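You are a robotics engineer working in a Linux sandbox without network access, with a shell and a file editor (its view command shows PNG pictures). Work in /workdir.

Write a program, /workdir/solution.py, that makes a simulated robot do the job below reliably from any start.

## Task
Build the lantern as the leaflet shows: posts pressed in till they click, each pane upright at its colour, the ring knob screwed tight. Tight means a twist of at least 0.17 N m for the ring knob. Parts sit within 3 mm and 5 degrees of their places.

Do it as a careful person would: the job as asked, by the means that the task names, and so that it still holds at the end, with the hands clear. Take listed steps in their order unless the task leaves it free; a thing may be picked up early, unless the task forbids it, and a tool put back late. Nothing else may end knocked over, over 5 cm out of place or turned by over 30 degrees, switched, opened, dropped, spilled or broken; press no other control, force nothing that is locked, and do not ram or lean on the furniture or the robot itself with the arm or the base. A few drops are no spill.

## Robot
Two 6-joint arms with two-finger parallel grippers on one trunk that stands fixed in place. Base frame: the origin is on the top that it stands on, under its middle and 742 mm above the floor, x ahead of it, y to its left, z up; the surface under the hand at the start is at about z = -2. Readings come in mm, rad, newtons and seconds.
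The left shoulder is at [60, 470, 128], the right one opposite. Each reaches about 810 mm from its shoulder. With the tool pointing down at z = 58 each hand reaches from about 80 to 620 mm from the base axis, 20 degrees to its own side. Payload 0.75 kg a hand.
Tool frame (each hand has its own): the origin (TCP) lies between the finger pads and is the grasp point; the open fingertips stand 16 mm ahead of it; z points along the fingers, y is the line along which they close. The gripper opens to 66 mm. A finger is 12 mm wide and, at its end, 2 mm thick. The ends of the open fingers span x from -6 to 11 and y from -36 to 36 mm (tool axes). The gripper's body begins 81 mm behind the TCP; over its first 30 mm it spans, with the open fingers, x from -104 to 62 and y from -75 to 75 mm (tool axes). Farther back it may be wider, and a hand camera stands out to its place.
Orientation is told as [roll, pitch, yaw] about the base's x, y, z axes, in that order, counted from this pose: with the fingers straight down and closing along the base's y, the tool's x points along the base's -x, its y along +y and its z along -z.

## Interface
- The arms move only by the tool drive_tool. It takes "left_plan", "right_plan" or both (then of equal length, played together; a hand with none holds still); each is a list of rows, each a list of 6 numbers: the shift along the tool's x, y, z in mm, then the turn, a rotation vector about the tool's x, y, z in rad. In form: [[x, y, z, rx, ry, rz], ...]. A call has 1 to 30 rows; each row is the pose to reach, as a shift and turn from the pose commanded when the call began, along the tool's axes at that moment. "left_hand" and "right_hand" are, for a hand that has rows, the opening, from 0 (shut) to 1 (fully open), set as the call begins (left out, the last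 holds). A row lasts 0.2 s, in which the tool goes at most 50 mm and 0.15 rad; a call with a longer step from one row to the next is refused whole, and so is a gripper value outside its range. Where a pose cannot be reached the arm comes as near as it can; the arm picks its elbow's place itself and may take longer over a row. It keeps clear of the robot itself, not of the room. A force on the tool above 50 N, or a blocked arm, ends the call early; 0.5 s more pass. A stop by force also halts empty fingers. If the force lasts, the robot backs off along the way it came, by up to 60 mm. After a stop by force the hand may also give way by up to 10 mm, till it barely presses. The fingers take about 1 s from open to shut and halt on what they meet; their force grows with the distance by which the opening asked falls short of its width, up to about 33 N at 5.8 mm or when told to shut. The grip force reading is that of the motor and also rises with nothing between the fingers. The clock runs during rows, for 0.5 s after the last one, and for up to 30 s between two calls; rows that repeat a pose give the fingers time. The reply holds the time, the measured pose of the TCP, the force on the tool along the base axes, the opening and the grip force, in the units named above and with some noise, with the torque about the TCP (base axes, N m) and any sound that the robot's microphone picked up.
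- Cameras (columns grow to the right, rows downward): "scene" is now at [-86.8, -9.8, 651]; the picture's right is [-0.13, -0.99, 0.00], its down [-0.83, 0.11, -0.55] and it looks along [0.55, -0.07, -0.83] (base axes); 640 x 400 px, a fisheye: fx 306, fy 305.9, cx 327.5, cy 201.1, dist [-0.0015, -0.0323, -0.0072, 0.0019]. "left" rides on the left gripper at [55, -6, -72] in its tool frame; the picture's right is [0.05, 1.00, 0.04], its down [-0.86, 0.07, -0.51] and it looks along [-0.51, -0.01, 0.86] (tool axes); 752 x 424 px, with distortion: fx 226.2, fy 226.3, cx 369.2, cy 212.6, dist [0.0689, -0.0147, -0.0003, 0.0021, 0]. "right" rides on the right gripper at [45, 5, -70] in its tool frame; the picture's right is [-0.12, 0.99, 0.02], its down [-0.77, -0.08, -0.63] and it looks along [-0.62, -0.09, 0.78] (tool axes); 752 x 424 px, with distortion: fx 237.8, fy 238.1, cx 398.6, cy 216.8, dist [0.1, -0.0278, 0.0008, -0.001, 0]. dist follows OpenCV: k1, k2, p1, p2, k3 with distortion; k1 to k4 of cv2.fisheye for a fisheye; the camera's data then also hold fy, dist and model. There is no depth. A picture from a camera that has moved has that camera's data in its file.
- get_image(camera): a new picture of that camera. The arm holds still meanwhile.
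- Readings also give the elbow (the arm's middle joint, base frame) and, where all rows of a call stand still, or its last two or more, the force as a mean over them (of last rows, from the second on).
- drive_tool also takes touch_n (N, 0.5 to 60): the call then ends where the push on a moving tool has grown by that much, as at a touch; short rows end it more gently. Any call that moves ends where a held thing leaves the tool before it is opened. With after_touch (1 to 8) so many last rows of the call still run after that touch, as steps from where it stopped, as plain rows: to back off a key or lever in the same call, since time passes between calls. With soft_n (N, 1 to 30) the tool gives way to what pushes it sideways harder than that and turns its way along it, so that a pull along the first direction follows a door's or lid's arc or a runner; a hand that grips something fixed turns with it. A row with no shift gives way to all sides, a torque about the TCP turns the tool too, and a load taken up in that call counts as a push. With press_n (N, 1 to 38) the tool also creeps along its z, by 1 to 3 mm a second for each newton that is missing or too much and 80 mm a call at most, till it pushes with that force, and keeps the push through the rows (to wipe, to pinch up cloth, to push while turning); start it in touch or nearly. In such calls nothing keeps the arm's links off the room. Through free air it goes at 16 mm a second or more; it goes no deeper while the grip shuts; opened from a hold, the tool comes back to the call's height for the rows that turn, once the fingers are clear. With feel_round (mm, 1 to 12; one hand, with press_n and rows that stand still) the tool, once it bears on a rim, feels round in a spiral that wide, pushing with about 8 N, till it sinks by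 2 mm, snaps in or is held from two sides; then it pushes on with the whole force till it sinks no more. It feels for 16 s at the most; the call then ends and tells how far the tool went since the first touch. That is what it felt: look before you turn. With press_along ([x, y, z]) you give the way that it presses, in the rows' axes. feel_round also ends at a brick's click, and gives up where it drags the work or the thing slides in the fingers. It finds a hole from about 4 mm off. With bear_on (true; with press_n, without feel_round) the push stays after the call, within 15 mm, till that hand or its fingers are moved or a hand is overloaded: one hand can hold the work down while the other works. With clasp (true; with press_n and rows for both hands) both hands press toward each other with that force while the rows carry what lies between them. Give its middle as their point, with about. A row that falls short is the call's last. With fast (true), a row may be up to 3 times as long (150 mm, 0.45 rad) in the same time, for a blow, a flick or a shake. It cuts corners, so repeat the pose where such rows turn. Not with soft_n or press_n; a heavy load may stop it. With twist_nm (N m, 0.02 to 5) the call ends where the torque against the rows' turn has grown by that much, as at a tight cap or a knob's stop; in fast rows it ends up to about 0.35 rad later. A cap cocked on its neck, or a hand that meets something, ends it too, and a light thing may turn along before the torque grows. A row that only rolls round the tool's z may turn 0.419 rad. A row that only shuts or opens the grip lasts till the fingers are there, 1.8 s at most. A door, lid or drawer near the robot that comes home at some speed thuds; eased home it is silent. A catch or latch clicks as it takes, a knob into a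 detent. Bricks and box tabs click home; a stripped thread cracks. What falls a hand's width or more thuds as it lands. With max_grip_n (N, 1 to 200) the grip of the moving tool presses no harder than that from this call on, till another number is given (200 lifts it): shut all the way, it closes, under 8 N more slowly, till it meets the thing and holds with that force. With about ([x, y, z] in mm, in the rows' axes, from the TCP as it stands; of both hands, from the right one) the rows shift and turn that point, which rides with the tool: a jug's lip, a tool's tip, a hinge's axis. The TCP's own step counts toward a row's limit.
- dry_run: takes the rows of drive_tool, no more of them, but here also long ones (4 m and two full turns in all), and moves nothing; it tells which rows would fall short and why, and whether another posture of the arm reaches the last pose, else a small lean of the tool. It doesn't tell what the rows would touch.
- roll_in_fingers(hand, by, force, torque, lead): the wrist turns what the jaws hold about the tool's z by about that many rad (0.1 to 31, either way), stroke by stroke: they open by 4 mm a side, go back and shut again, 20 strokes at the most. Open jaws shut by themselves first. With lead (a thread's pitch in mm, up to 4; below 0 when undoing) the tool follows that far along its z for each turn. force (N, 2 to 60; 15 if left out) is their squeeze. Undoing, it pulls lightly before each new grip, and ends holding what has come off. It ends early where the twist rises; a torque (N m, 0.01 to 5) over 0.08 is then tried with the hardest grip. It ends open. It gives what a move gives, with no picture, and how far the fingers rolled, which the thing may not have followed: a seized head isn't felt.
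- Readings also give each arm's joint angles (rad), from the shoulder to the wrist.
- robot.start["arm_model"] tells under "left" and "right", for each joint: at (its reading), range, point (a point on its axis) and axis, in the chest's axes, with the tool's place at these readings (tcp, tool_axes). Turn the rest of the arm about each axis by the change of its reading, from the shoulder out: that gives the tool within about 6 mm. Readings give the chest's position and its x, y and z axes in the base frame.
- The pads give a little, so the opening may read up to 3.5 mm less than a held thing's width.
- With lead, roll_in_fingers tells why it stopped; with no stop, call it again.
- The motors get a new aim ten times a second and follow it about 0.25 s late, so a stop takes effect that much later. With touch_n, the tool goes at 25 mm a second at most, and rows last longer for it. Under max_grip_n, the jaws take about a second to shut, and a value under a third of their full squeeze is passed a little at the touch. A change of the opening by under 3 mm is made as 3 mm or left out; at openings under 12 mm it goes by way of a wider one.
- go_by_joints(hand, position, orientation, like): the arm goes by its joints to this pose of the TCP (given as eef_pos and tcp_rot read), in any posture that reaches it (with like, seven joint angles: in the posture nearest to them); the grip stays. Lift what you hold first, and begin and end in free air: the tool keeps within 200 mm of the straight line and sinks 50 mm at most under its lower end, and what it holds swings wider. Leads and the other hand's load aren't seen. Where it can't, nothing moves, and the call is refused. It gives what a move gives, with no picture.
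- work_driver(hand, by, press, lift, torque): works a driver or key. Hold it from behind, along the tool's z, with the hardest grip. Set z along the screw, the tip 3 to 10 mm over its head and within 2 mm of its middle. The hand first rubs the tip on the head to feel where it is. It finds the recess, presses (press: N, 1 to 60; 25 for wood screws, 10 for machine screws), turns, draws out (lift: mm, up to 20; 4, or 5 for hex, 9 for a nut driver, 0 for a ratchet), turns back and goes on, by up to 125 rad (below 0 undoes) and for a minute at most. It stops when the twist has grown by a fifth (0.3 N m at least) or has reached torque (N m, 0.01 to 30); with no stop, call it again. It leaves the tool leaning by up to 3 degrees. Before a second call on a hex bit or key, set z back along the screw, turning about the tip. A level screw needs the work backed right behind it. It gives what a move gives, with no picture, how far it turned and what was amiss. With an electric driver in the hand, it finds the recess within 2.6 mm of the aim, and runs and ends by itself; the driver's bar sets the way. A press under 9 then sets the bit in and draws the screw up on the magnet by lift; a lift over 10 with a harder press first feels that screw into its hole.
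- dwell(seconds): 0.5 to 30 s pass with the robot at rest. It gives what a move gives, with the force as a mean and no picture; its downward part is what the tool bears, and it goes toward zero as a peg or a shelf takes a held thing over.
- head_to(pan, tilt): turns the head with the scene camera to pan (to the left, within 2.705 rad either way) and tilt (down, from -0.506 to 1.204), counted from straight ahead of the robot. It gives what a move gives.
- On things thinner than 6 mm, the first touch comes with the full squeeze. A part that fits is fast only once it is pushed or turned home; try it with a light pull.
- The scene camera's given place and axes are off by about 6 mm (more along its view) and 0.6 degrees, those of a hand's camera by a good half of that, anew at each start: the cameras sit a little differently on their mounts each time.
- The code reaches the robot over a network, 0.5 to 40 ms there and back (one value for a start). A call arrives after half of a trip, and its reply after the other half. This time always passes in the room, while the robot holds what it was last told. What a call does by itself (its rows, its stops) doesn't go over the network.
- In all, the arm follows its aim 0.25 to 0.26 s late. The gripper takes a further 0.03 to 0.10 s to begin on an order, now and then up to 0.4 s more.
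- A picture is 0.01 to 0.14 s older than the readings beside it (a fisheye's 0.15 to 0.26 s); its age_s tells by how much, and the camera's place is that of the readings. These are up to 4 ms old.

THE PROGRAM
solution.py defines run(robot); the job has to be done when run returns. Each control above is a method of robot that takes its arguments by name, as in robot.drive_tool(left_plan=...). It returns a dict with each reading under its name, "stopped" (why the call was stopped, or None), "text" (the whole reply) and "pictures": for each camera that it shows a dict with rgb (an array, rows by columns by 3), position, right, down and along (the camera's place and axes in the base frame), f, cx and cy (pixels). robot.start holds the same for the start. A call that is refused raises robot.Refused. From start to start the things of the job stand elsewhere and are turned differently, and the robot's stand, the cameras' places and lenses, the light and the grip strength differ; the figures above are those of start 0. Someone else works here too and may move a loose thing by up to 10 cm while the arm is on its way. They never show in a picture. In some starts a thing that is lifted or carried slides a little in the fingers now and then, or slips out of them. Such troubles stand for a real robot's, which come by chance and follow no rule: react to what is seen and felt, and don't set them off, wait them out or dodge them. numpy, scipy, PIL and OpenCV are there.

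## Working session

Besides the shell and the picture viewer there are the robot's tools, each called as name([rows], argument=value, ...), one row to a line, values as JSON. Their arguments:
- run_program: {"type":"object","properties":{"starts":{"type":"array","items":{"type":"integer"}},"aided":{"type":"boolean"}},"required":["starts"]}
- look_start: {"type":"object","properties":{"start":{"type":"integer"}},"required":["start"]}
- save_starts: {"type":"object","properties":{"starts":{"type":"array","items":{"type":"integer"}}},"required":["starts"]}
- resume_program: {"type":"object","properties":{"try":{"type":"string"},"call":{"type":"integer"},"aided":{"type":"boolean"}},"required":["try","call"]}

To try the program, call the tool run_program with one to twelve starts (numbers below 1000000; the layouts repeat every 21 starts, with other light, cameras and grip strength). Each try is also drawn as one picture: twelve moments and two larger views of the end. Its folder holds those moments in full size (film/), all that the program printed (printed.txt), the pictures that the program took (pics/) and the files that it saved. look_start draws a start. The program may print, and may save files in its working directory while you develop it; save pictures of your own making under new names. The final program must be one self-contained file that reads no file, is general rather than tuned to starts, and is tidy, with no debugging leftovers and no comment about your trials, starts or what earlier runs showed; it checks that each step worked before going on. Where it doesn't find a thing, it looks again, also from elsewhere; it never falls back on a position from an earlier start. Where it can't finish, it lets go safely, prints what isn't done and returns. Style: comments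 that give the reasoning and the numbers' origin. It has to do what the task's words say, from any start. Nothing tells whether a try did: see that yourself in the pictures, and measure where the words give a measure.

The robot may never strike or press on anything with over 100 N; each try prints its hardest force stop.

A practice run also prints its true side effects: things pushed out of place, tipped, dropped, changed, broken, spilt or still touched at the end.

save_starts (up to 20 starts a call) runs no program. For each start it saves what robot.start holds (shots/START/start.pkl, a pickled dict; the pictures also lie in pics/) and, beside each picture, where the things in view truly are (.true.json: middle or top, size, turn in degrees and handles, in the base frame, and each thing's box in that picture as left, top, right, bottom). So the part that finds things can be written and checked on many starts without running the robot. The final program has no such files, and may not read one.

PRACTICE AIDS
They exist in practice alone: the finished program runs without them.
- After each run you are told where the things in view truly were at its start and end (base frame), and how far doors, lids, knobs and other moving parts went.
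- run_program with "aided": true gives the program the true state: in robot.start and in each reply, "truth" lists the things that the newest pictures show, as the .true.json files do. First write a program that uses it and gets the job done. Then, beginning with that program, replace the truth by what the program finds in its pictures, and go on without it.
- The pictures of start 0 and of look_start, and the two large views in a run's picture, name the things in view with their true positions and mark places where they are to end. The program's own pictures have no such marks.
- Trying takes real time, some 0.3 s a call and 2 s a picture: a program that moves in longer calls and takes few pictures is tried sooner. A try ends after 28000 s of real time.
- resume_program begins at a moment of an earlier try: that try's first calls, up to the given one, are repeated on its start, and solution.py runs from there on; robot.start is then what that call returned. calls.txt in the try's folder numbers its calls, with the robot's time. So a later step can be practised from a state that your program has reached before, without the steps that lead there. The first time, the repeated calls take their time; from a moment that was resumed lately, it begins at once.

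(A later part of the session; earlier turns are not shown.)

```bash
cd /workdir && cat src/e_world.py src/g_plan.py
```

```text
# ----------------------------------------------------------------------------
# What is where: one Kalman filter over the robot's own errors and the things' poses
# ----------------------------------------------------------------------------

# The state's layout, and for each part the standard deviation before anything is seen.
SCALE, TABLE = 0, 1
FIT = slice(2, 9)  # what a single fit may be off by, in pose and scale, however many edges it has
SCENE = slice(9, 15)
ARM = {"left": slice(15, 43), "right": slice(43, 71)}
FIT_DOUBT = [0.12, 0.12, 0.12, 0.0015, 0.0015, 0.0015, 0.002]
SCENE_DOUBT = [5, 5, 9, 0.009, 0.009, 0.009]
# Within an arm's part: the joints' zero points, their sag under the arm's weight, how the arm sits
# on its stand, how the camera sits on the hand, and a rest that changes from posture to posture.
ZERO, SAG, STAND, LENS, REST = slice(0, 6), slice(6, 10), slice(10, 16), slice(16, 22), slice(22, 28)
REST_DOUBT = np.array([0.35, 0.35, 0.35, 0.002, 0.002, 0.002])
ARM_DOUBT = np.r_[0.016, 0.012, 0.012, 0.042, 0.038, 0.05, 0.002, 0.003, 0.008, 0.006,
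                  2.5, 2.5, 2.5, 0.009, 0.009, 0.003, 2.5, 2.5, 5, 0.006, 0.006, 0.006, REST_DOUBT]
LINK_MASSES = {1: (0.8, (15, 0, 200)), 2: (0.35, (0, 0, 100)), 3: (0.4, (0, 0, -50)), 5: (0.8, (0, 0, 75))}


def weight_torques(hand, q):
    """The torque (N m) of the arm's own weight on each joint."""
    frames, torques = links(hand, q), []
    for joint, axis in enumerate((2, 1, 1, 2, 1, 2)):
        moment = sum(mass * (apply(frames[link], middle) - place_of(frames[joint]))
                     for link, (mass, middle) in LINK_MASSES.items() if link >= joint)
        sign = SIDE[hand] if axis == 2 else 1
        torques.append(9.81e-3 * sign * np.sum(np.cross(UP, moment) * frames[joint][..., :3, axis], axis=-1))
    return vector(*torques)


def doubt(across, up, tilt, yaw):
    """Standard deviations of a pose, from mm and degrees."""
    return np.array([across, across, up, tilt * DEG, tilt * DEG, yaw * DEG])


class Thing:
    """Its pose is that of its parent, times seat, times the filter's correction, times lie.

    The parent is the table (None), a hand (its name) or another thing.
    """

    def __init__(self, name, shape, states):
        self.name, self.shape, self.states, self.kind, self.home = name, shape, states, None, None
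        self.parent, self.seat, self.lie, self.known, self.scaled = None, np.eye(4), np.eye(4), False, True


class World:
    def __init__(self, mounts):
        self.mounts = mounts  # each hand camera in its tool's frame, as the robot tells it
        self.spread = np.diag(np.r_[0.05, 5, FIT_DOUBT, SCENE_DOUBT, ARM_DOUBT, ARM_DOUBT] ** 2)
        self.state = np.zeros(len(self.spread))
        self.state[[SCALE, TABLE]] = 1, -4
        self.things, self.joints, self.openings = [], {}, {}
        self.fingers = self.add("fingers", None)
        self.fingers.scaled = False

    @property
    def scale(self):
        return self.state[SCALE]

    @property
    def table(self):
        return self.state[TABLE]

    def add(self, name, shape):
        self.things.append(Thing(name, shape, slice(len(self.state), len(self.state) + 6)))
        self.state, self.spread = np.pad(self.state, (0, 6)), np.pad(self.spread, (0, 6))
        return self.things[-1]

    def known(self):
        return [thing for thing in self.things if thing.known]

    def forget(self, states, deviations):
        self.state[states], self.spread[states], self.spread[:, states] = 0, 0, 0
        self.loosen(states, deviations)

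    def loosen(self, states, deviations):
        self.spread[states, states] += np.diag(np.square(deviations))

    def put(self, thing, parent, seat, deviations, lie=np.eye(4)):
        thing.parent, thing.seat, thing.lie, thing.known = parent, seat, lie, thing is not self.fingers
        self.forget(thing.states, deviations)

    def moved(self, hand, q, opening):
        """Takes in an arm's readings. The farther it went, the less of its rest error stays."""
        kept = np.exp(-norm(q - self.joints.get(hand, q)) / 1.5)
        rest = slice(ARM[hand].start + REST.start, ARM[hand].stop)
        self.state[rest] *= kept
        self.spread[rest] *= kept
        self.spread[:, rest] *= kept
        self.loosen(rest, REST_DOUBT * np.sqrt(1 - kept ** 2))
        self.joints[hand], self.openings[hand] = q, opening

    # -- True poses, for the filter's state or for a stack of states

    def tool(self, hand, q=None, state=None):
        q = self.joints[hand] if q is None else q
        error = (self.state if state is None else state)[..., ARM[hand]]
        angles = q + error[..., ZERO]
        angles[..., 1:5] += error[..., SAG] * weight_torques(hand, q)[..., 1:5]
        stand = SHOULDER[hand] @ from_six(error[..., STAND]) @ inv(SHOULDER[hand])
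        return stand @ forward(hand, angles) @ from_six(error[..., REST])

    def joints_for(self, hand, T):
        """The joint readings at which the tool truly is at T."""
        q = wanted = inverse(hand, T)
        for _ in range(4):
            q = q + wrap(wanted - inverse(hand, self.tool(hand, q)))
        return q

    def lens(self, hand, state=None):
        return self.mounts[hand] @ from_six((self.state if state is None else state)[..., ARM[hand]][..., LENS])

    def camera(self, picture, state=None):
        if picture.camera == "scene":
            return picture.given @ from_six((self.state if state is None else state)[..., SCENE])
        return self.tool(picture.camera, picture.joints[picture.camera], state) @ self.lens(picture.camera, state)

    def pose(self, thing, joints=None, state=None):
        state = self.state if state is None else state
        if thing.parent is None:
            seat = shift(z=state[..., TABLE]) @ thing.seat
        elif thing.parent in SIDE:
            seat = self.tool(thing.parent, (joints or self.joints)[thing.parent], state) @ thing.seat
        else:
            seat = self.pose(thing.parent, joints, state) @ sized(thing.seat, state[..., SCALE])
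        return seat @ from_six(state[..., thing.states]) @ sized(thing.lie, state[..., SCALE])

    def size(self, thing):
        return self.scale if thing.scaled else 1.0

    def held(self, hand):
        return next((thing for thing in self.known() if thing.parent == hand), None)

    def on(self, thing, T):
        """The true pose of a frame that is given in the thing's own measures."""
        return self.pose(thing) @ sized(T, self.scale)

    def arm_balls(self, hand, frames, opening):
        parts = [carried(frames[link], balls) for link, balls in LINK_BALLS.items()]
        parts.append(carried(frames[-1], hand_balls(opening, place_of(self.lens(hand)))))
        return np.concatenate(parts, axis=-2)

    def posture(self, hand, q=None):
        """The joint angles at which a flawless arm would have its tool where this one truly has it."""
        return inverse(hand, self.tool(hand, q))

    def standing_arm(self, hand, q, opening):
        return self.arm_balls(hand, links(hand, self.posture(hand, q)), opening)

    # -- Seeing

    def hidden(self, picture, points, thing=None):
        """Whether an arm or another thing lies between each point and the camera."""
        eye = place_of(self.camera(picture))
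        hidden = np.zeros(len(points), bool)
        for hand, q in picture.joints.items():
            if hand == picture.camera:
                to_tool = inv(self.tool(hand, q))
                hidden |= fingers_shape(picture.openings[hand]).hides(apply(to_tool, points), apply(to_tool, eye), 1.0)
            else:
                hidden |= behind_balls(points, eye, self.standing_arm(hand, q, picture.openings[hand]), 2.0)
        for other in self.known():
            if other is not thing:
                to_other, size = inv(self.pose(other, picture.joints)), self.size(other)
                hidden |= other.shape.hides(apply(to_other, points) / size, apply(to_other, eye) / size, 1.0)
        return hidden

    def relation(self, picture, thing, state):
        """The thing's pose in the camera's frame, its scale, and how these seven change with the state."""
        step = 1e-5
        states = state + step * np.eye(len(state) + 1, len(state), -1)
        T = inv(self.camera(picture, states)) @ self.pose(thing, picture.joints, states) @ from_six(states[:, FIT][:, :6])
        scales = (states[:, SCALE] if thing.scaled else 1) + states[:, FIT][:, 6]
        return T[0], scales[0], np.c_[to_six(inv(T[0]) @ T[1:]), scales[1:] - scales[0]].T / step

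    def visible_edges(self, picture, thing, T, scale):
        """The edge points in view at the pose T in the camera's frame, and their normals in the picture."""
        shape, eye = thing.shape, place_of(inv(T)) / scale
        points = shape.outline(eye)
        seen = picture.shows(apply(T, points * scale)) & ~shape.hides(points, eye, -0.15)
        seen &= abs(np.sum(unit(eye - points) * shape.ways, axis=1)) < 0.995
        if thing is not self.fingers:
            seen[seen] = ~self.hidden(picture, apply(self.camera(picture) @ T, points[seen] * scale), thing)
        points, ways = points[seen], shape.ways[seen]
        along = picture.project(apply(T, (points + 0.1 * ways) * scale)) - picture.project(apply(T, points * scale))
        return points, unit(along)[:, ::-1] * [-1, 1]

    def see(self, picture, thing, least=0.55):
        """Fits the thing's edges to the picture. If they fit, the filter learns from it.

        Returns None if too little of it is in view, else whether it was seen.
        """
        self.forget(FIT, FIT_DOUBT)
        T, scale, J = self.relation(picture, thing, self.state)
        points, normals = self.visible_edges(picture, thing, T, scale)
        if len(points) < 18:
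            return None
        change = search_edges(picture, T, scale, points, normals, J @ self.spread @ J.T)
        found, found_scale, state = T @ from_six(change[:6]), scale + change[6], self.state
        for _ in range(2):
            wanted = np.r_[to_six(inv(T) @ found), found_scale - scale] + J @ (state - self.state)
            state = self.state + self.spread @ J.T @ np.linalg.solve(J @ self.spread @ J.T, wanted)
            T, scale, J = self.relation(picture, thing, state)
        for reach in (4, 3, 2, 2, 1.5):
            points, normals = self.visible_edges(picture, thing, T, scale) if reach != 2 else (points, normals)
            if len(points) < 15:
                return None
            pixels = projections(picture, T, scale, points, 1e-4 * np.eye(8, 7, -1))
            slopes = np.sum((pixels[1:] - pixels[0]) * normals, axis=2).T / 1e-4
            offsets, clearness = picture.nearest_edges(pixels[0], normals, reach)
            # Half a pixel of noise for each point, and less trust in those that stray.
            weights = clearness / (1 + (offsets / (0.4 * reach)) ** 2) ** 2 / 0.5 ** 2
            information = slopes.T @ (slopes * weights[:, None])
            pull = slopes.T @ (weights * offsets) + information @ J @ (state - self.state)
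            gain = self.spread @ J.T @ np.linalg.inv(np.eye(7) + information @ J @ self.spread @ J.T)
            state, spread = self.state + gain @ pull, self.spread - gain @ information @ J @ self.spread
            T, scale, J = self.relation(picture, thing, state)
        change = J @ (state - self.state)
        thing.surprise = change @ np.linalg.solve(J @ self.spread @ J.T, change)
        thing.match, thing.count = edge_match(picture, pixels[0], normals, offsets, clearness), len(points)
        thing.fitted = T, scale
        if thing.match < least or thing.surprise > 45:
            return False
        self.state, self.spread = state, (spread + spread.T) / 2
        return True


def behind_balls(points, eye, balls, margin):
    """Whether one of the balls, grown by the margin, lies between each point and the eye."""
    rays = points - eye
    middles = balls[..., :3] - eye
    along = np.clip(unit(rays) @ np.swapaxes(middles, -1, -2), 0, norm(rays)[..., None])
    off = np.sum(middles ** 2, axis=-1)[..., None, :] - along * (2 * unit(rays) @ np.swapaxes(middles, -1, -2) - along)
    return np.any(off < (balls[..., 3] + margin) ** 2, axis=-1)


def projections(picture, T, scale, points, changes):
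    """Where the points show for each change of pose and scale."""
    return picture.project(apply(T @ from_six(changes[:, :6]), points * (scale + changes[:, 6, None, None])))


def doubled(normals):
    return vector(normals[..., 0] ** 2 - normals[..., 1] ** 2, 2 * normals[..., 0] * normals[..., 1])


def edge_match(picture, pixels, normals, offsets, clearness):
    """The share of edge points that lie on an edge of the picture which runs their way."""
    runs_along = np.sum(unit(sample(picture.grain(0.7), pixels[None])[0]) * doubled(normals), axis=1) > 0.75
    return np.mean(runs_along & (abs(offsets) < 1.0) & (clearness > 0.1))


def search_edges(picture, T, scale, points, normals, spread):
    """The change of pose and scale, within the spread, that lays the edges best on the picture's.

    Draws changes at random, keeps the best and draws again ever more closely round them.
    """
    chosen = np.unique(np.linspace(0, len(points) - 1, 90).astype(int))
    points, normals, root = points[chosen], normals[chosen], np.linalg.cholesky(spread + 1e-12 * np.eye(7))
    pixels = projections(picture, T, scale, points, np.vstack([np.zeros(7), 0.01 * root.T]))
    motion = np.sum((pixels[1:] - pixels[0]) * normals, axis=2) / 0.01
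    power, modes = np.linalg.eigh(motion @ motion.T / len(points))
    sway, root = np.sqrt(np.maximum(power, 1e-9)), root @ modes  # pixels for a standard deviation of each mode
    if sway.max() < 0.8:
        return np.zeros(7)
    count = int(np.clip(60 * np.prod(np.maximum(sway / 1.5, 1)), 300, 5000))
    draws = np.vstack([np.zeros(7), 1.3 * RANDOM.normal(size=(count, 7))])
    for blur in (4, 3, 2.5, 2, 1.5, 1, 1):
        if blur > max(sway.max() / 2, 1.5):
            continue
        grain = sample(picture.grain(blur), projections(picture, T, scale, points, draws @ root.T))
        score = np.mean(np.sum(grain * doubled(normals), axis=2), axis=1) - 0.004 * np.sum(draws ** 2, axis=1)
        best = draws[np.argsort(-score)[:25]]
        near = np.repeat(best, min(count // 12, 50), axis=0)
        draws = np.vstack([best, near + RANDOM.normal(size=near.shape) * np.minimum(0.6 * blur / sway, 0.5)])
    return root @ best[0]


# ----------------------------------------------------------------------------
# Free space, ways through it, and places to look from
# ----------------------------------------------------------------------------


class Trouble(Exception):
    """A step cannot go on as planned."""


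STAND_SHAPE = stand_shape()


def shape_balls(shape, scale):
    """A thing in the hand collides as its edges do."""
    return np.vstack([np.c_[shape.points, abs(shape.radii)][::3], np.pad(shape.corners[::2], ((0, 0), (0, 1)))]) * scale


def ball_gap(balls, others):
    """The least gap between two sets of balls, for each of a stack of the first."""
    a, b = balls[..., :3], others[..., :3]
    squares = np.sum(a * a, axis=-1)[..., None] + np.sum(b * b, axis=-1)[..., None, :] - 2 * a @ np.swapaxes(b, -1, -2)
    return (np.sqrt(abs(squares)) - balls[..., 3:] - others[..., None, :, 3]).min(axis=(-1, -2))


def shape_gap(balls, shape, T, scale):
    """The least gap between a shape at T and each of a stack of sets of balls."""
    points, radii = apply(inv(T), balls[..., :3]) / scale, balls[..., 3]
    gaps = np.maximum(shape.corners.min(axis=0) - points, points - shape.corners.max(axis=0)).max(axis=-1)
    near = gaps < radii + 40
    gaps[near] = shape.distance(points[near])
    return (gaps * scale - radii).min(axis=-1)


class Space:
    """The room that one arm has, as things and the other arm stand now."""

    def __init__(self, world, hand, opening=None, ignore=(), loaded=True, alone=False):
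        self.world, self.hand = world, hand
        self.opening = world.openings[hand] if opening is None else opening
        things = [t for t in world.known() if t not in ignore and t.parent not in ((hand, OTHER[hand]) if alone else (hand,))]
        self.solids = [(t.shape, world.pose(t), world.size(t)) for t in things] + [(STAND_SHAPE, np.eye(4), 1.0)]
        self.balls = POLE_BALLS
        if not alone:
            self.balls = np.vstack([POLE_BALLS, world.standing_arm(OTHER[hand], None, world.openings[OTHER[hand]])])
        self.load, held = np.zeros((0, 4)), world.held(hand)
        if held and loaded:
            self.load = carried(inv(world.tool(hand)) @ world.pose(held), shape_balls(held.shape, world.scale))

    def clearance(self, q):
        """For rows of joint angles, the gap to the nearest obstacle; -99 where they are out of range."""
        result = np.full(len(q), -99.0)
        usable = np.flatnonzero(in_range(q) & in_range(q - self.world.state[ARM[self.hand]][ZERO]))
        for start in range(0, len(usable), 300):
            rows = usable[start:start + 300]
            frames = links(self.hand, q[rows])
            balls = np.concatenate([self.world.arm_balls(self.hand, frames, self.opening),
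                                    carried(frames[-1], self.load)], axis=1)
            # The robot refuses to come close to itself, so its own parts count as larger.
            gaps = [(balls[..., 2] - balls[..., 3]).min(axis=1) - self.world.table, ball_gap(balls, self.balls) - 12,
                    ball_gap(balls[:, 16:], balls[:, :11])]
            result[rows] = np.min(gaps + [shape_gap(balls, *solid) for solid in self.solids], axis=0)
        return result

    def room(self, poses):
        """The clearance for any stack of tool poses."""
        return self.clearance(inverse(self.hand, poses).reshape(-1, 6)).reshape(poses.shape[:-2])

    def between(self, a, b, step):
        """Joint angles from a to b, so close that the tool goes at most a step (and 0.11 rad) from one to the next."""
        tools = forward(self.hand, np.linspace(a, b, 9))
        distances, angles = gap(tools[:-1], tools[1:])
        return np.linspace(a, b, 2 + int(8 * max(distances.max() / step, angles.max() / min(step / 150, 0.11))))

    def route(self, goal):
        """Corner points of a free way to the goal: the shortest path through random postures.

        Legs are checked only once they are on that path. The way keeps as wide a margin as can
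        be had, except near its ends.
        """
        start = np.clip(self.world.posture(self.hand), LOWEST + 0.001, HIGHEST - 0.001)
        ends = np.array([start, goal])
        tools, room = forward(self.hand, ends), self.clearance(ends)
        lifted = inverse(self.hand, shift(z=np.array([[40], [90], [150], [220]])) @ tools).reshape(-1, 6)
        drawn_in = inverse(self.hand, tools @ shift(z=np.array([[-50], [-120]]))).reshape(-1, 6)
        mixed = start + RANDOM.uniform(-0.2, 1.2, (500, 1)).clip(0, 1) * (goal - start)
        mixed += RANDOM.normal((0, -0.3, 0, 0, 0, 0), (0.25, 0.3, 0.4, 0.3, 0.35, 0.4), (500, 6)) * RANDOM.uniform(0.2, 1.5, (500, 1))
        nodes = np.vstack([lifted, drawn_in, mixed])
        spare = self.clearance(nodes)

        def free(a, b, margin):
            q = self.between(a, b, 12)
            distances, angles = gap(tools[:, None], forward(self.hand, q))
            needed = np.minimum(margin, (room[:, None] - 1.5 + 0.15 * (distances + 60 * angles)).min(axis=0))
            return np.all(self.clearance(q) >= needed)

        for margin in (35, 18, 8):
            points = np.vstack([ends, nodes[spare > margin][:120]])
            cost = norm((points[:, None] - points) * [450, 450, 350, 150, 200, 100]) + 30
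            passed = set()
            for _ in range(150):
                before = dijkstra(cost, indices=0, return_predecessors=True)[1]
                if before[1] < 0:
                    break
                path = [1]
                while path[0]:
                    path.insert(0, before[path[0]])
                for leg in set(zip(path, path[1:])) - passed:
                    if not free(points[leg[0]], points[leg[1]], margin):
                        cost[leg] = cost[leg[::-1]] = np.inf
                        cost[[node for node in leg if node > 1]] += 25  # its other legs are likely blocked too
                        break
                    passed.add(leg)
                else:
                    return points[path]
        raise Trouble(f"no free way for the {self.hand} arm")


def sharpness(world, things, focus, radius, hand, picture, tools):
    """For each tool pose and each thing, how well the hand's camera would fix the thing's place near the focus.

    A visible edge tells the place across the plane through it and the eye, the better the nearer it is.
    """
    cameras = tools @ world.lens(hand)
    eyes, fingers = place_of(cameras)[:, None], fingers_shape(world.openings[hand])
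    other_arm = world.standing_arm(OTHER[hand], None, world.openings[OTHER[hand]])
    poses = {thing: world.pose(thing) for thing in world.known()}
    result = []
    for thing in things:
        points = apply(poses[thing], thing.shape.points * world.scale)
        weights = np.exp(-0.5 * (norm(points - focus) / radius) ** 2) + 1e-9
        chosen = np.searchsorted(np.cumsum(weights), np.linspace(0.01, 0.99, 40) * weights.sum())
        points, ways = points[chosen], thing.shape.ways[chosen] @ poses[thing][:3, :3].T
        seen = picture.shows(apply(inv(cameras), points), 15) & ~behind_balls(points, eyes, other_arm, 3)
        seen &= ~fingers.hides(apply(inv(tools), points), place_of(world.lens(hand)), 2)
        for other, T in poses.items():
            size = world.size(other)
            hidden = other.shape.hides(apply(inv(T), points) / size, apply(inv(T), eyes) / size, -0.2 if other is thing else 1)
            seen &= ~hidden | (other is thing) & (thing.shape.radii[chosen] != 0)
        across = np.cross(ways, unit(points - eyes)) * (seen * 150 / np.maximum(norm(points - eyes), 100))[..., None]
        result.append(np.swapaxes(across, 1, 2) @ across / 40)
    return np.array(result)


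def viewpoints(space, things, focus, radius, picture, already=0.0):
    """Joint angles from which to look at the things round the focus, best first, each with its sharpness."""
    world, hand, count = space.world, space.hand, 6000
    sight = aimed(RANDOM.uniform(-np.pi, np.pi, count), RANDOM.uniform(0, 95 * DEG, count), RANDOM.normal(0, 0.8, count))
    # The focus is to show beyond the fingertips or between them.
    tools = sight @ turn(x=RANDOM.normal(0, 0.2, count)) @ turn(y=RANDOM.uniform(8 * DEG, 45 * DEG, count))
    distance = 90 + RANDOM.exponential(50 + radius / 2, (count, 1))
    tools[:, :3, 3] = focus - distance * sight[:, :3, 2] - apply(tools, place_of(world.lens(hand)))
    tools = tools[leeway(inverse(hand, tools)) > 0.05][:1500]
    tools = tools[space.room(tools) > 22][:200]
    if not len(tools):
        raise Trouble(f"the {hand} camera has nowhere to look from")
    q, gained = inverse(hand, tools), sharpness(world, things, focus, radius, hand, picture, tools)
    blur = np.sqrt(np.trace(np.linalg.inv(gained + already + 0.01 * np.eye(3)), axis1=-1, axis2=-2)).mean(axis=0)
    order = np.argsort(blur * (1 + 0.02 * norm(q - world.joints[hand])))
    return [(q[i], gained[:, i:i + 1]) for i in order[:4]]
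```

```bash
cd /workdir && cat src/i_kit.py src/j_scout.py src/k_reach.py dev/trial1.py dev/trial2.py
```

```text
# ----------------------------------------------------------------------------
# The kit: how each part is held, how it can lie on the table and where it belongs
# ----------------------------------------------------------------------------

ALL_ROUND = np.arange(24) * 15 * DEG
FRAME_LEVEL = BASE_TOP + POST_HEIGHT
ROOF_LEVEL = FRAME_LEVEL + FRAME_HEIGHT - ROOF_PLUG


def grips(points, yaws, pitches, backs=(0,)):
    """Tool poses on a part: at each point, heading and pitch (degrees), drawn back by each distance."""
    index, yaw, pitch, back = combinations(range(len(points)), yaws, pitches, backs)
    return pose(np.eye(3), np.array(points)[index]) @ aimed(yaw * DEG, pitch * DEG) @ shift(z=-back)


class Kind:
    """width: between the fingers; spare: how much wider they open to go round it; spins: the turns
    that leave it looking the same; lies: its resting poses on the table; engage: how far above
    its seat it first meets the lantern; rise: from how far above it goes straight down;
    keys: the points that have to be in line for it to go in."""

    def __init__(self, shape, width, spare, grips, spins, lies, engage=0.0, rise=25.0, keys=((0, 0, 0),)):
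        self.shape, self.width, self.spare, self.grips, self.lies = shape, width, spare, grips, lies
        self.spins, self.engage, self.rise, self.keys = turn(z=spins), engage, rise, np.array(keys, float)

    def tools(self, scale):
        """The tool's poses on the part, by spin and grip. It is the fingertips' place that goes with the scale."""
        return self.spins[:, None] @ sized(self.grips @ shift(z=FINGERTIP), scale) @ shift(z=-FINGERTIP)


PITCHES = (0, 15, 30, 45, -15, -30, -45)
BASE = Kind(base_shape(), 2 * RING_RADIUS, 14, grips([(0, 0, BASE_TOP + 3)], ALL_ROUND / DEG, (0, 15, 30), [FINGERTIP]),
            [0], [np.eye(4)])
POST = Kind(post_shape(), 20, 14, grips([(0, 0, POST_HEIGHT - 16)], [0], PITCHES + (60, -60)), QUARTERS,
            [shift(0, 75, 10) @ turn(x=np.pi / 2)], TENON, TENON + 20, [(0, 0, -TENON)])
CANDLE = Kind(candle_shape(), 2 * CANDLE_RADIUS, 16, grips([(0, 0, CANDLE_HEIGHT - 16)], [0], PITCHES), ALL_ROUND,
              [np.eye(4)], RING_HEIGHT, POST_HEIGHT + PIN - 25)
PANE = Kind(pane_shape(), 4, 16, grips([(x, 0, PANE_HEIGHT - 5) for x in (0, -18, 18)], [0], PITCHES), [0, np.pi],
            [shift(0, 74, 2) @ turn(x=np.pi / 2)], POST_HEIGHT, POST_HEIGHT + PIN + 12, [(PANE_HALF, 0, 0), (-PANE_HALF, 0, 0)])
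FRAME = Kind(frame_shape(), 24.6, 18, grips([(0, 62.7, 3.5)], [0, 180], PITCHES, [FINGERTIP]), QUARTERS,
             [np.eye(4)], PIN, PIN + 18, oblong(POST_PITCH, POST_PITCH, 0))
ROOF = Kind(roof_shape(), 34, 18, grips([(0, 0, ROOF_TOP - 15)], np.arange(6) * 15, PITCHES, [11]), QUARTERS,
            [np.eye(4)], ROOF_PLUG, ROOF_PLUG + 18, oblong(50, 50, 0))
KNOB = Kind(knob_shape(), 2 * NUT_RADIUS, 18,
            np.vstack([grips([(0, 0, 7)], [0], [0], [11]), grips([(0, 0, 7)], [90], (54, 60, -54, -60, 80, -80, 106, -106), [8])]),
            [0, np.pi], [shift(0, 24, 17) @ turn(x=106 * DEG), np.eye(4)], STUD_TOP - ROOF_TOP, STUD_TOP - ROOF_TOP + 14)

# In their holders posts stand 47 mm apart, and panes 45 mm apart and 8 mm above the table.
POST_SLOTS = shift(47 * (np.arange(4) - 1.5), 0, 24)
PANE_SLOTS = standing(45 * (np.arange(4) - 1.5), 0, 8, np.pi / 2)
POST_SEATS = turn(z=QUARTERS) @ shift(POST_PITCH, POST_PITCH, BASE_TOP)
PANE_SEATS = dict(zip(COLOURS, turn(z=QUARTERS) @ standing(POST_PITCH, 0, BASE_TOP, np.pi / 2)))


# ----------------------------------------------------------------------------
# Keeping track of the kit
# ----------------------------------------------------------------------------


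class Scout(Body):
    def __init__(self, robot):
        super().__init__(robot)
        world = self.world
        self.base = self.part("base", BASE)
        self.posts = [self.part("post", POST) for _ in POST_SLOTS]
        self.panes = [self.part("pane", PANE) for _ in PANE_SLOTS]
        self.candle = self.part("candle", CANDLE, shift(z=BASE_TOP))
        self.frame = self.part("top frame", FRAME, shift(z=FRAME_LEVEL))
        self.roof = self.part("roof", ROOF, shift(z=ROOF_LEVEL))
        self.knob = self.part("ring knob", KNOB, shift(z=ROOF_LEVEL + ROOF_TOP))
        self.post_holder = world.add("post holder", holder_shape(100, 40, 24))
        self.pane_holder = world.add("pane holder", holder_shape(88, 60, 30))
        self.leaflet = world.add("leaflet", leaflet_shape())
        self.leaflet.scaled = False
        for holder, parts, slots in ((self.post_holder, self.posts, POST_SLOTS), (self.pane_holder, self.panes, PANE_SLOTS)):
            for part, slot in zip(parts, slots):
                part.parent, part.seat = holder, slot
        self.pan = None

    def part(self, name, kind, home=None):
        thing = self.world.add(name, kind.shape)
        thing.kind, thing.home = kind, home
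        return thing

    def family(self, thing):
        """The thing and what stands in it."""
        return [thing] + [other for other in self.world.things if other.parent is thing]

    def park(self, hand):
        """Takes the arm up and back, out of the other's way and of the head's view."""
        goal = inverse(hand, shift(290, SHOULDER[hand][1, 3], 340) @ aimed())
        if norm(goal - self.world.posture(hand)) > 0.2:
            self.travel(hand, goal)

    def wake(self):
        """Learns from the fingers how the cameras sit, then draws both arms in and up, before anything is known."""
        world = self.world
        for hand in SIDE:
            self.see_fingers(self.pictures[hand])
        for hand in SIDE:
            start = world.posture(hand)
            lifted = inverse(hand, shift(z=40) @ world.tool(hand))
            drawn_in = np.r_[start[0], inverse(hand, shift(290, SHOULDER[hand][1, 3], 340) @ aimed())[1:]]
            space = Space(world, hand)
            self.follow(hand, forward(hand, np.vstack([space.between(start, lifted, 30), space.between(lifted, drawn_in, 30)])))
            self.regain_aim(hand)
        for hand in SIDE:
            self.park(hand)
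            self.see_fingers(self.snap(hand))

    def see_fingers(self, picture):
        world = self.world
        world.fingers.shape = fingers_shape(world.openings[picture.camera])
        world.put(world.fingers, picture.camera, np.eye(4), np.zeros(6))
        world.see(picture, world.fingers, 0.7)

    def overview(self, pan):
        if pan != self.pan:
            self.call("head_to", pan=pan, tilt=0.98)
            self.call("dwell", seconds=0.6)  # the fisheye's pictures are a quarter of a second old
            self.world.loosen(SCENE, doubt(0.7, 0.7, 0.1, 0.1))
            self.pan = pan
        return self.snap("scene")

    def spot(self, picture, thing, area=TABLE_AREA):
        """Searches a picture for a thing that stands or lies on the table. Returns whether it is there."""
        world, family = self.world, self.family(thing)
        before = thing.parent, thing.seat, thing.lie, world.state.copy(), world.spread.copy()
        for member in family:
            member.known = False
        guesses = []
        for lie in thing.kind.lies if thing.kind else [np.eye(4)]:
            spins = 1 if tilt_of(lie) > 0.1 else len(thing.kind.spins) if thing.kind else 2
            shape = merged([(thing.shape, lie)] + [(member.shape, member.seat) for member in family[1:]])
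            guesses += [(colour * edge, colour, seat, lie) for colour, edge, seat
                        in likely_seats(world, picture, shape, world.scale, 2 * np.pi / spins, area)[:2]]
        for _, colour, seat, lie in sorted(guesses, key=lambda guess: -guess[0]):
            world.put(thing, None, seat, doubt(6, 0.15, 0.15, 5), lie)
            if colour > 0.2 and world.see(picture, thing, 0.6 if not picture.fisheye else 0.38 if thing is self.knob else 0.5):
                for member in family[1:]:
                    world.put(member, thing, member.seat, doubt(1, 0.3, 1.2, 3))
                return True
        thing.parent, thing.seat, thing.lie, world.state, world.spread = before
        thing.known = False
        return False

    def find(self, things):
        """Searches for things with the head, turned several ways, and then with the hands' cameras."""
        for hand in SIDE:
            self.park(hand)
        for pan in (0.0, -0.8, 0.8):
            picture = self.overview(pan)
            things = [thing for thing in things if not self.spot(picture, thing)]
            if not self.leaflet.known:
                self.spot_leaflet(picture)
            if not things:
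                return
        for reach, heading, hand in itertools.product((240, 380), (0, 40, 80, 110), SIDE):
            waist = SHOULDER[hand] @ turn(z=SIDE[hand] * heading * DEG)
            goal = inverse(hand, waist @ shift(reach, 0, 210) @ aimed())
            if Space(self.world, hand).clearance(goal[None])[0] > 30:
                self.travel(hand, goal)
                picture = self.snap(hand)
                things = [thing for thing in things if not self.spot(picture, thing)]
                if not things:
                    return
        raise Trouble("cannot find the " + ", ".join(thing.name for thing in things))

    def spot_leaflet(self, picture):
        """The leaflet only has to be kept clear of, so the search alone places it well enough."""
        guesses = [guess for size in (0.94, 0.98, 1.02, 1.06)
                   for guess in likely_seats(self.world, picture, self.leaflet.shape, size, None)]
        self.world.put(self.leaflet, None, max(guesses, key=lambda guess: guess[0] * guess[1])[2], np.zeros(6))

    def view(self, hand, things, focus, radius, already=0.0, taken=np.zeros((0, 4))):
        """Takes the hand's camera to a good view of the things round the focus, out of the room that is taken.

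        Returns that view's sharpness.
        """
        if self.world.openings[hand] < FULL_OPENING - 5 and not self.world.held(hand):
            if Space(self.world, hand, FULL_OPENING).room(self.world.tool(hand)) < 5:
                self.park(hand)
            self.grip(hand, FULL_OPENING)
        space = Space(self.world, hand)
        space.balls = np.vstack([space.balls, taken])
        for goal, gained in viewpoints(space, things, focus, radius, self.pictures[hand], already):
            try:
                self.travel(hand, goal)
                return gained
            except Trouble as trouble:
                print("looking from elsewhere:", trouble)
        raise Trouble(f"the {hand} camera cannot get a view")

    def measure(self, cameras, things):
        """Takes pictures and fits the things. For each thing: the list of its fits' outcomes."""
        outcomes = {thing: [] for thing in things}
        for camera in cameras:
            picture = self.snap(camera)
            for thing in things:
                outcomes[thing].append(self.world.see(picture, thing))
        return outcomes

    def survey(self):
        """Finds the kit, and learns each arm's errors by looking at the kit from several postures."""
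        world = self.world
        self.wake()
        landmarks = [self.base, self.post_holder, self.roof, self.frame, self.pane_holder, self.candle]
        self.find(landmarks + [self.knob])
        for hand in SIDE:
            visited = [world.posture(hand)]
            for count in range(7):
                focus = place_of(world.pose(self.base))
                sight = aimed(RANDOM.uniform(-np.pi, np.pi, 600), RANDOM.uniform(0, 1, 600), RANDOM.uniform(-2, 2, 600))
                tools = pose(np.eye(3), focus) @ sight @ shift(z=-RANDOM.uniform(260, 380, 600)) @ turn(y=0.3) @ shift(-50, 0, 70)
                goals = inverse(hand, tools[Space(world, hand).room(tools) > 60])
                fresh = norm(goals[:, None] - visited).min(axis=1)
                # Small steps at first, while the pictures' content can be foretold only roughly.
                visited.append(goals[np.argmin(abs(fresh - 0.4 * count - 0.4))])
                self.travel(hand, visited[-1])
                picture = self.snap(hand)
                for thing in landmarks:
                    if gap(world.camera(picture), world.pose(thing))[0] < 520:
                        world.see(picture, thing, 0.7)
            self.park(hand)

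    def name_panes(self):
        """Tells the panes apart by the colour of their top edges, seen from close by."""
        world, votes, gained = self.world, np.zeros((4, 4)), 0.0
        focus = place_of(world.on(self.pane_holder, shift(z=PANE_HEIGHT)))
        hand = min(SIDE, key=lambda hand: norm(place_of(SHOULDER[hand]) - focus))
        for attempt in range(5):
            gained = gained + self.view(hand, self.panes, focus, 70, gained)
            for pane in self.panes:
                world.loosen(pane.states, doubt(0.7, 0.1, 1, 0.7))
            seen = self.measure([hand], self.family(self.pane_holder))
            picture = self.pictures[hand]
            for i, pane in enumerate(self.panes):
                rim = apply(world.pose(pane), vector(np.linspace(-48, 48, 20), 0, PANE_HEIGHT) * world.scale)
                in_camera = apply(inv(world.camera(picture)), rim)
                shown = picture.shows(in_camera) & ~world.hidden(picture, rim, pane) & bool(seen[pane][0])
                votes[i] += hue_votes(sample(picture.rgb, picture.project(in_camera)[None])[0][shown])
            order = votes.argmax(axis=1)
            if attempt and len(set(order)) == 4 and np.all(votes.max(axis=1) > 0.6 * votes.sum(axis=1) + 3):
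                for pane, colour in zip(self.panes, order):
                    pane.name, pane.home = COLOURS[colour] + " pane", PANE_SEATS[COLOURS[colour]]
                return
        raise Trouble("cannot tell the panes' colours")


# ----------------------------------------------------------------------------
# Which hand takes what, and how
# ----------------------------------------------------------------------------

LIFT = 40.0  # enough to draw a post or a pane out of its holder


def ease(space, kind, T, rise):
    """How well a hand can hold a part at T and on its way up, by spin and grip: from 0 (barely) to 10.

    Joints far from their ends, room round the hand and an upright tool all count.
    """
    world, hand = space.world, space.hand
    tools = T[..., None, None, :, :] @ kind.tools(world.scale)
    q = inverse(hand, shift(z=np.array([0, 8, rise / 2, rise])) @ tools[..., None, :, :])
    score = np.minimum(70 * np.minimum(leeway(q), leeway(q - world.state[ARM[hand]][ZERO])).min(axis=-1), 10)
    usable = score > 0
    # At the grip itself the fingertips may be all but on the table.
    gaps = space.clearance(q[usable].reshape(-1, 6)).reshape(-1, 4)
    score[usable] = np.minimum(score[usable], 2 * np.where(gaps[:, 0] > 0, gaps[:, 1:].min(axis=1) - 2, gaps[:, 0]))
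    return score * (1 - 0.3 * tilt_of(tools @ FINGERS_DOWN))


def way_out(space, tool):
    """A pose clear of the work from which the hand can go to the tool pose in a line, and back."""
    ways = unit(np.linspace(-tool[:3, 2], UP, 3))
    lines = pose(np.eye(3), ways[:, None] * np.linspace(10, 60, 6)[:, None]) @ tool
    room = np.minimum(space.room(lines), 25)
    best = np.argmax(np.minimum.accumulate(room, axis=1).sum(axis=1) + 0.5 * room[:, -1])
    return lines[best, max(np.sum(room[best] > -99) - 1, 0)]


def trial(robot):
    j=Job(robot); j.survey(); j.name_panes(); w=j.world; mark(j,'surveyed'); note(place_of(w.pose(j.leaflet)))
    near=min(SIDE,key=lambda h:gap(SHOULDER[h],w.pose(j.post_holder))[0])
    for p,S in zip(j.posts,sorted(POST_SEATS,key=lambda S:-gap(SHOULDER[near],j.over(S,0))[0])): p.home=S
    K=np.array([1,1,1,57,57,57])
    for p in j.posts+[j.candle]+sorted(j.panes,key=lambda p:p.name)+[j.frame,j.roof]:
        G=[j.base]+([] if p.kind in (POST,CANDLE) else j.posts+[j.frame]*(p is j.roof))
        h,g,seat=j.choose(p); j.pick(h,p,g); j.lift(h,LIFT); j.confirm(h,p); note('in hand',w.state[p.states]*K)
        j.bring(h,p,seat,G); e=p.kind.engage*w.scale
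        for k in range(5):
            j.line_up(h,p,seat,e+2,G); mark(j,'lined '+p.name)
            j.dip(h,p,seat,e-4); note('dip',j.misfit(p,seat).ravel(),j.force(h)); j.look([OTHER[h],h],G+[p]); note('seen',e,j.misfit(p,seat).ravel())
            if j.misfit(p,seat)[:,2].max()<e-1.5: break
            j.straight(h,j.tool_for(h,j.over(seat,e+6)))
        else: return
        if p.kind is PANE:
            for z in (e-20,e-60,10):
                j.straight(h,j.tool_for(h,j.over(seat,z)),6,touching=True); note('slide',z,j.misfit(p,seat).ravel(),j.force(h))
        j.straight(h,j.tool_for(h,j.over(seat,-1)),3,touching=True); note('down',j.misfit(p,seat).ravel(),j.force(h))
        pt=place_of(inv(w.tool(h))@w.pose(p)); j.heard=''
        for F in (20,34,46,56) if p.kind is POST else ():
            j.push(h,pt,F); note('push',F,j.misfit(p,seat),j.force(h),j.heard)
            if j.heard: break
        j.look([OTHER[h],h],G+[p]); note('seen',j.misfit(p,seat).ravel(),'in hand',w.state[p.states]*K)
        j.let_go(h,j.base,seat); w.loosen(p.states,doubt(.6,2,1,1)); j.look([OTHER[h],h],G+[p]); note('final',w.state[p.states]*K)
        j.park(OTHER[h]); mark(j,'done '+p.name)
def trial(robot):
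    j=resumed(robot,BLOB); w=j.world; K=np.array([1,1,1,57,57,57]); p=j.knob; G=[j.roof]; h='right'
    p.seat=p.home@shift(z=4.8)@turn(z=yaw_of(inv(j.over(p.home,0))@w.pose(p))); w.forget(p.states,doubt(.3,1,1,3))
    j.park('left'); j.park('right'); g=KNOB.tools(w.scale)[:,0]
    def target():
        T=j.over(p.home,j.misfit(p,p.home)[0,2]); T=T@turn(z=yaw_of(inv(T)@w.pose(p)))@g
        return T[np.argmin(abs(SIDE[h]*inverse(h,T)[:,5]+1.57))]
    j.travel(h,inverse(h,shift(z=50)@target()),52); j.look([h],G+[p]); j.straight(h,shift(z=3)@target())
    j.view('left',[j.roof,p],place_of(w.pose(p)),30)
    for k in range(12):
        w.loosen(p.states,doubt(.1,1,.3,15)); j.look(['left',h],[j.base]+G+[p]); note('knob',j.misfit(p,p.home),yaw_of(w.pose(p))/DEG,yaw_of(w.pose(j.roof))/DEG)
        j.straight(h,target()); j.settle(h,target()); j.grip(h,0); j.push(h,(0,0,0),5); note('grip',w.openings[h],j.force(h),j.reading[h+'_wrist_torque'],w.joints[h][5]); mark(j,'gripped')
        q0=w.joints[h][5]
        for m in range(3):
            a=inverse(h,j.aim[h]); ok=j.send(h,j.aim[h]@turn(z=np.linspace(0,np.pi/3,10)[1:]),twist_nm=.25)
            note('turn',ok,j.reading['stopped'],w.joints[h][5]-a[5],j.force(h),j.reading[h+'_wrist_torque'],j.reading[h+'_eef_pos'])
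            if not ok: break
        p.seat=p.seat@turn(z=q0-w.joints[h][5])
        if not ok: break
        j.push(h,(0,0,0),0); j.grip(h,52)
    mark(j,'stopped')
    r=j.call('dwell',seconds=1); note(r['text'][:900])
    for m in range(8):
        j.send(h,j.aim[h]@turn(z=np.array([.01,.01,.01]))); note('more',w.joints[h][5],inverse(h,j.aim[h])[5],j.force(h),j.reading[h+'_wrist_torque'])
    w.loosen(p.states,doubt(.1,1,.3,15)); j.look(['left',h],[j.base]+G+[p]); note('knob',j.misfit(p,p.home),yaw_of(w.pose(p))/DEG,yaw_of(w.pose(j.roof))/DEG)
    j.grip(h,52); j.lift(h,70); j.park('left'); j.park(h)
```

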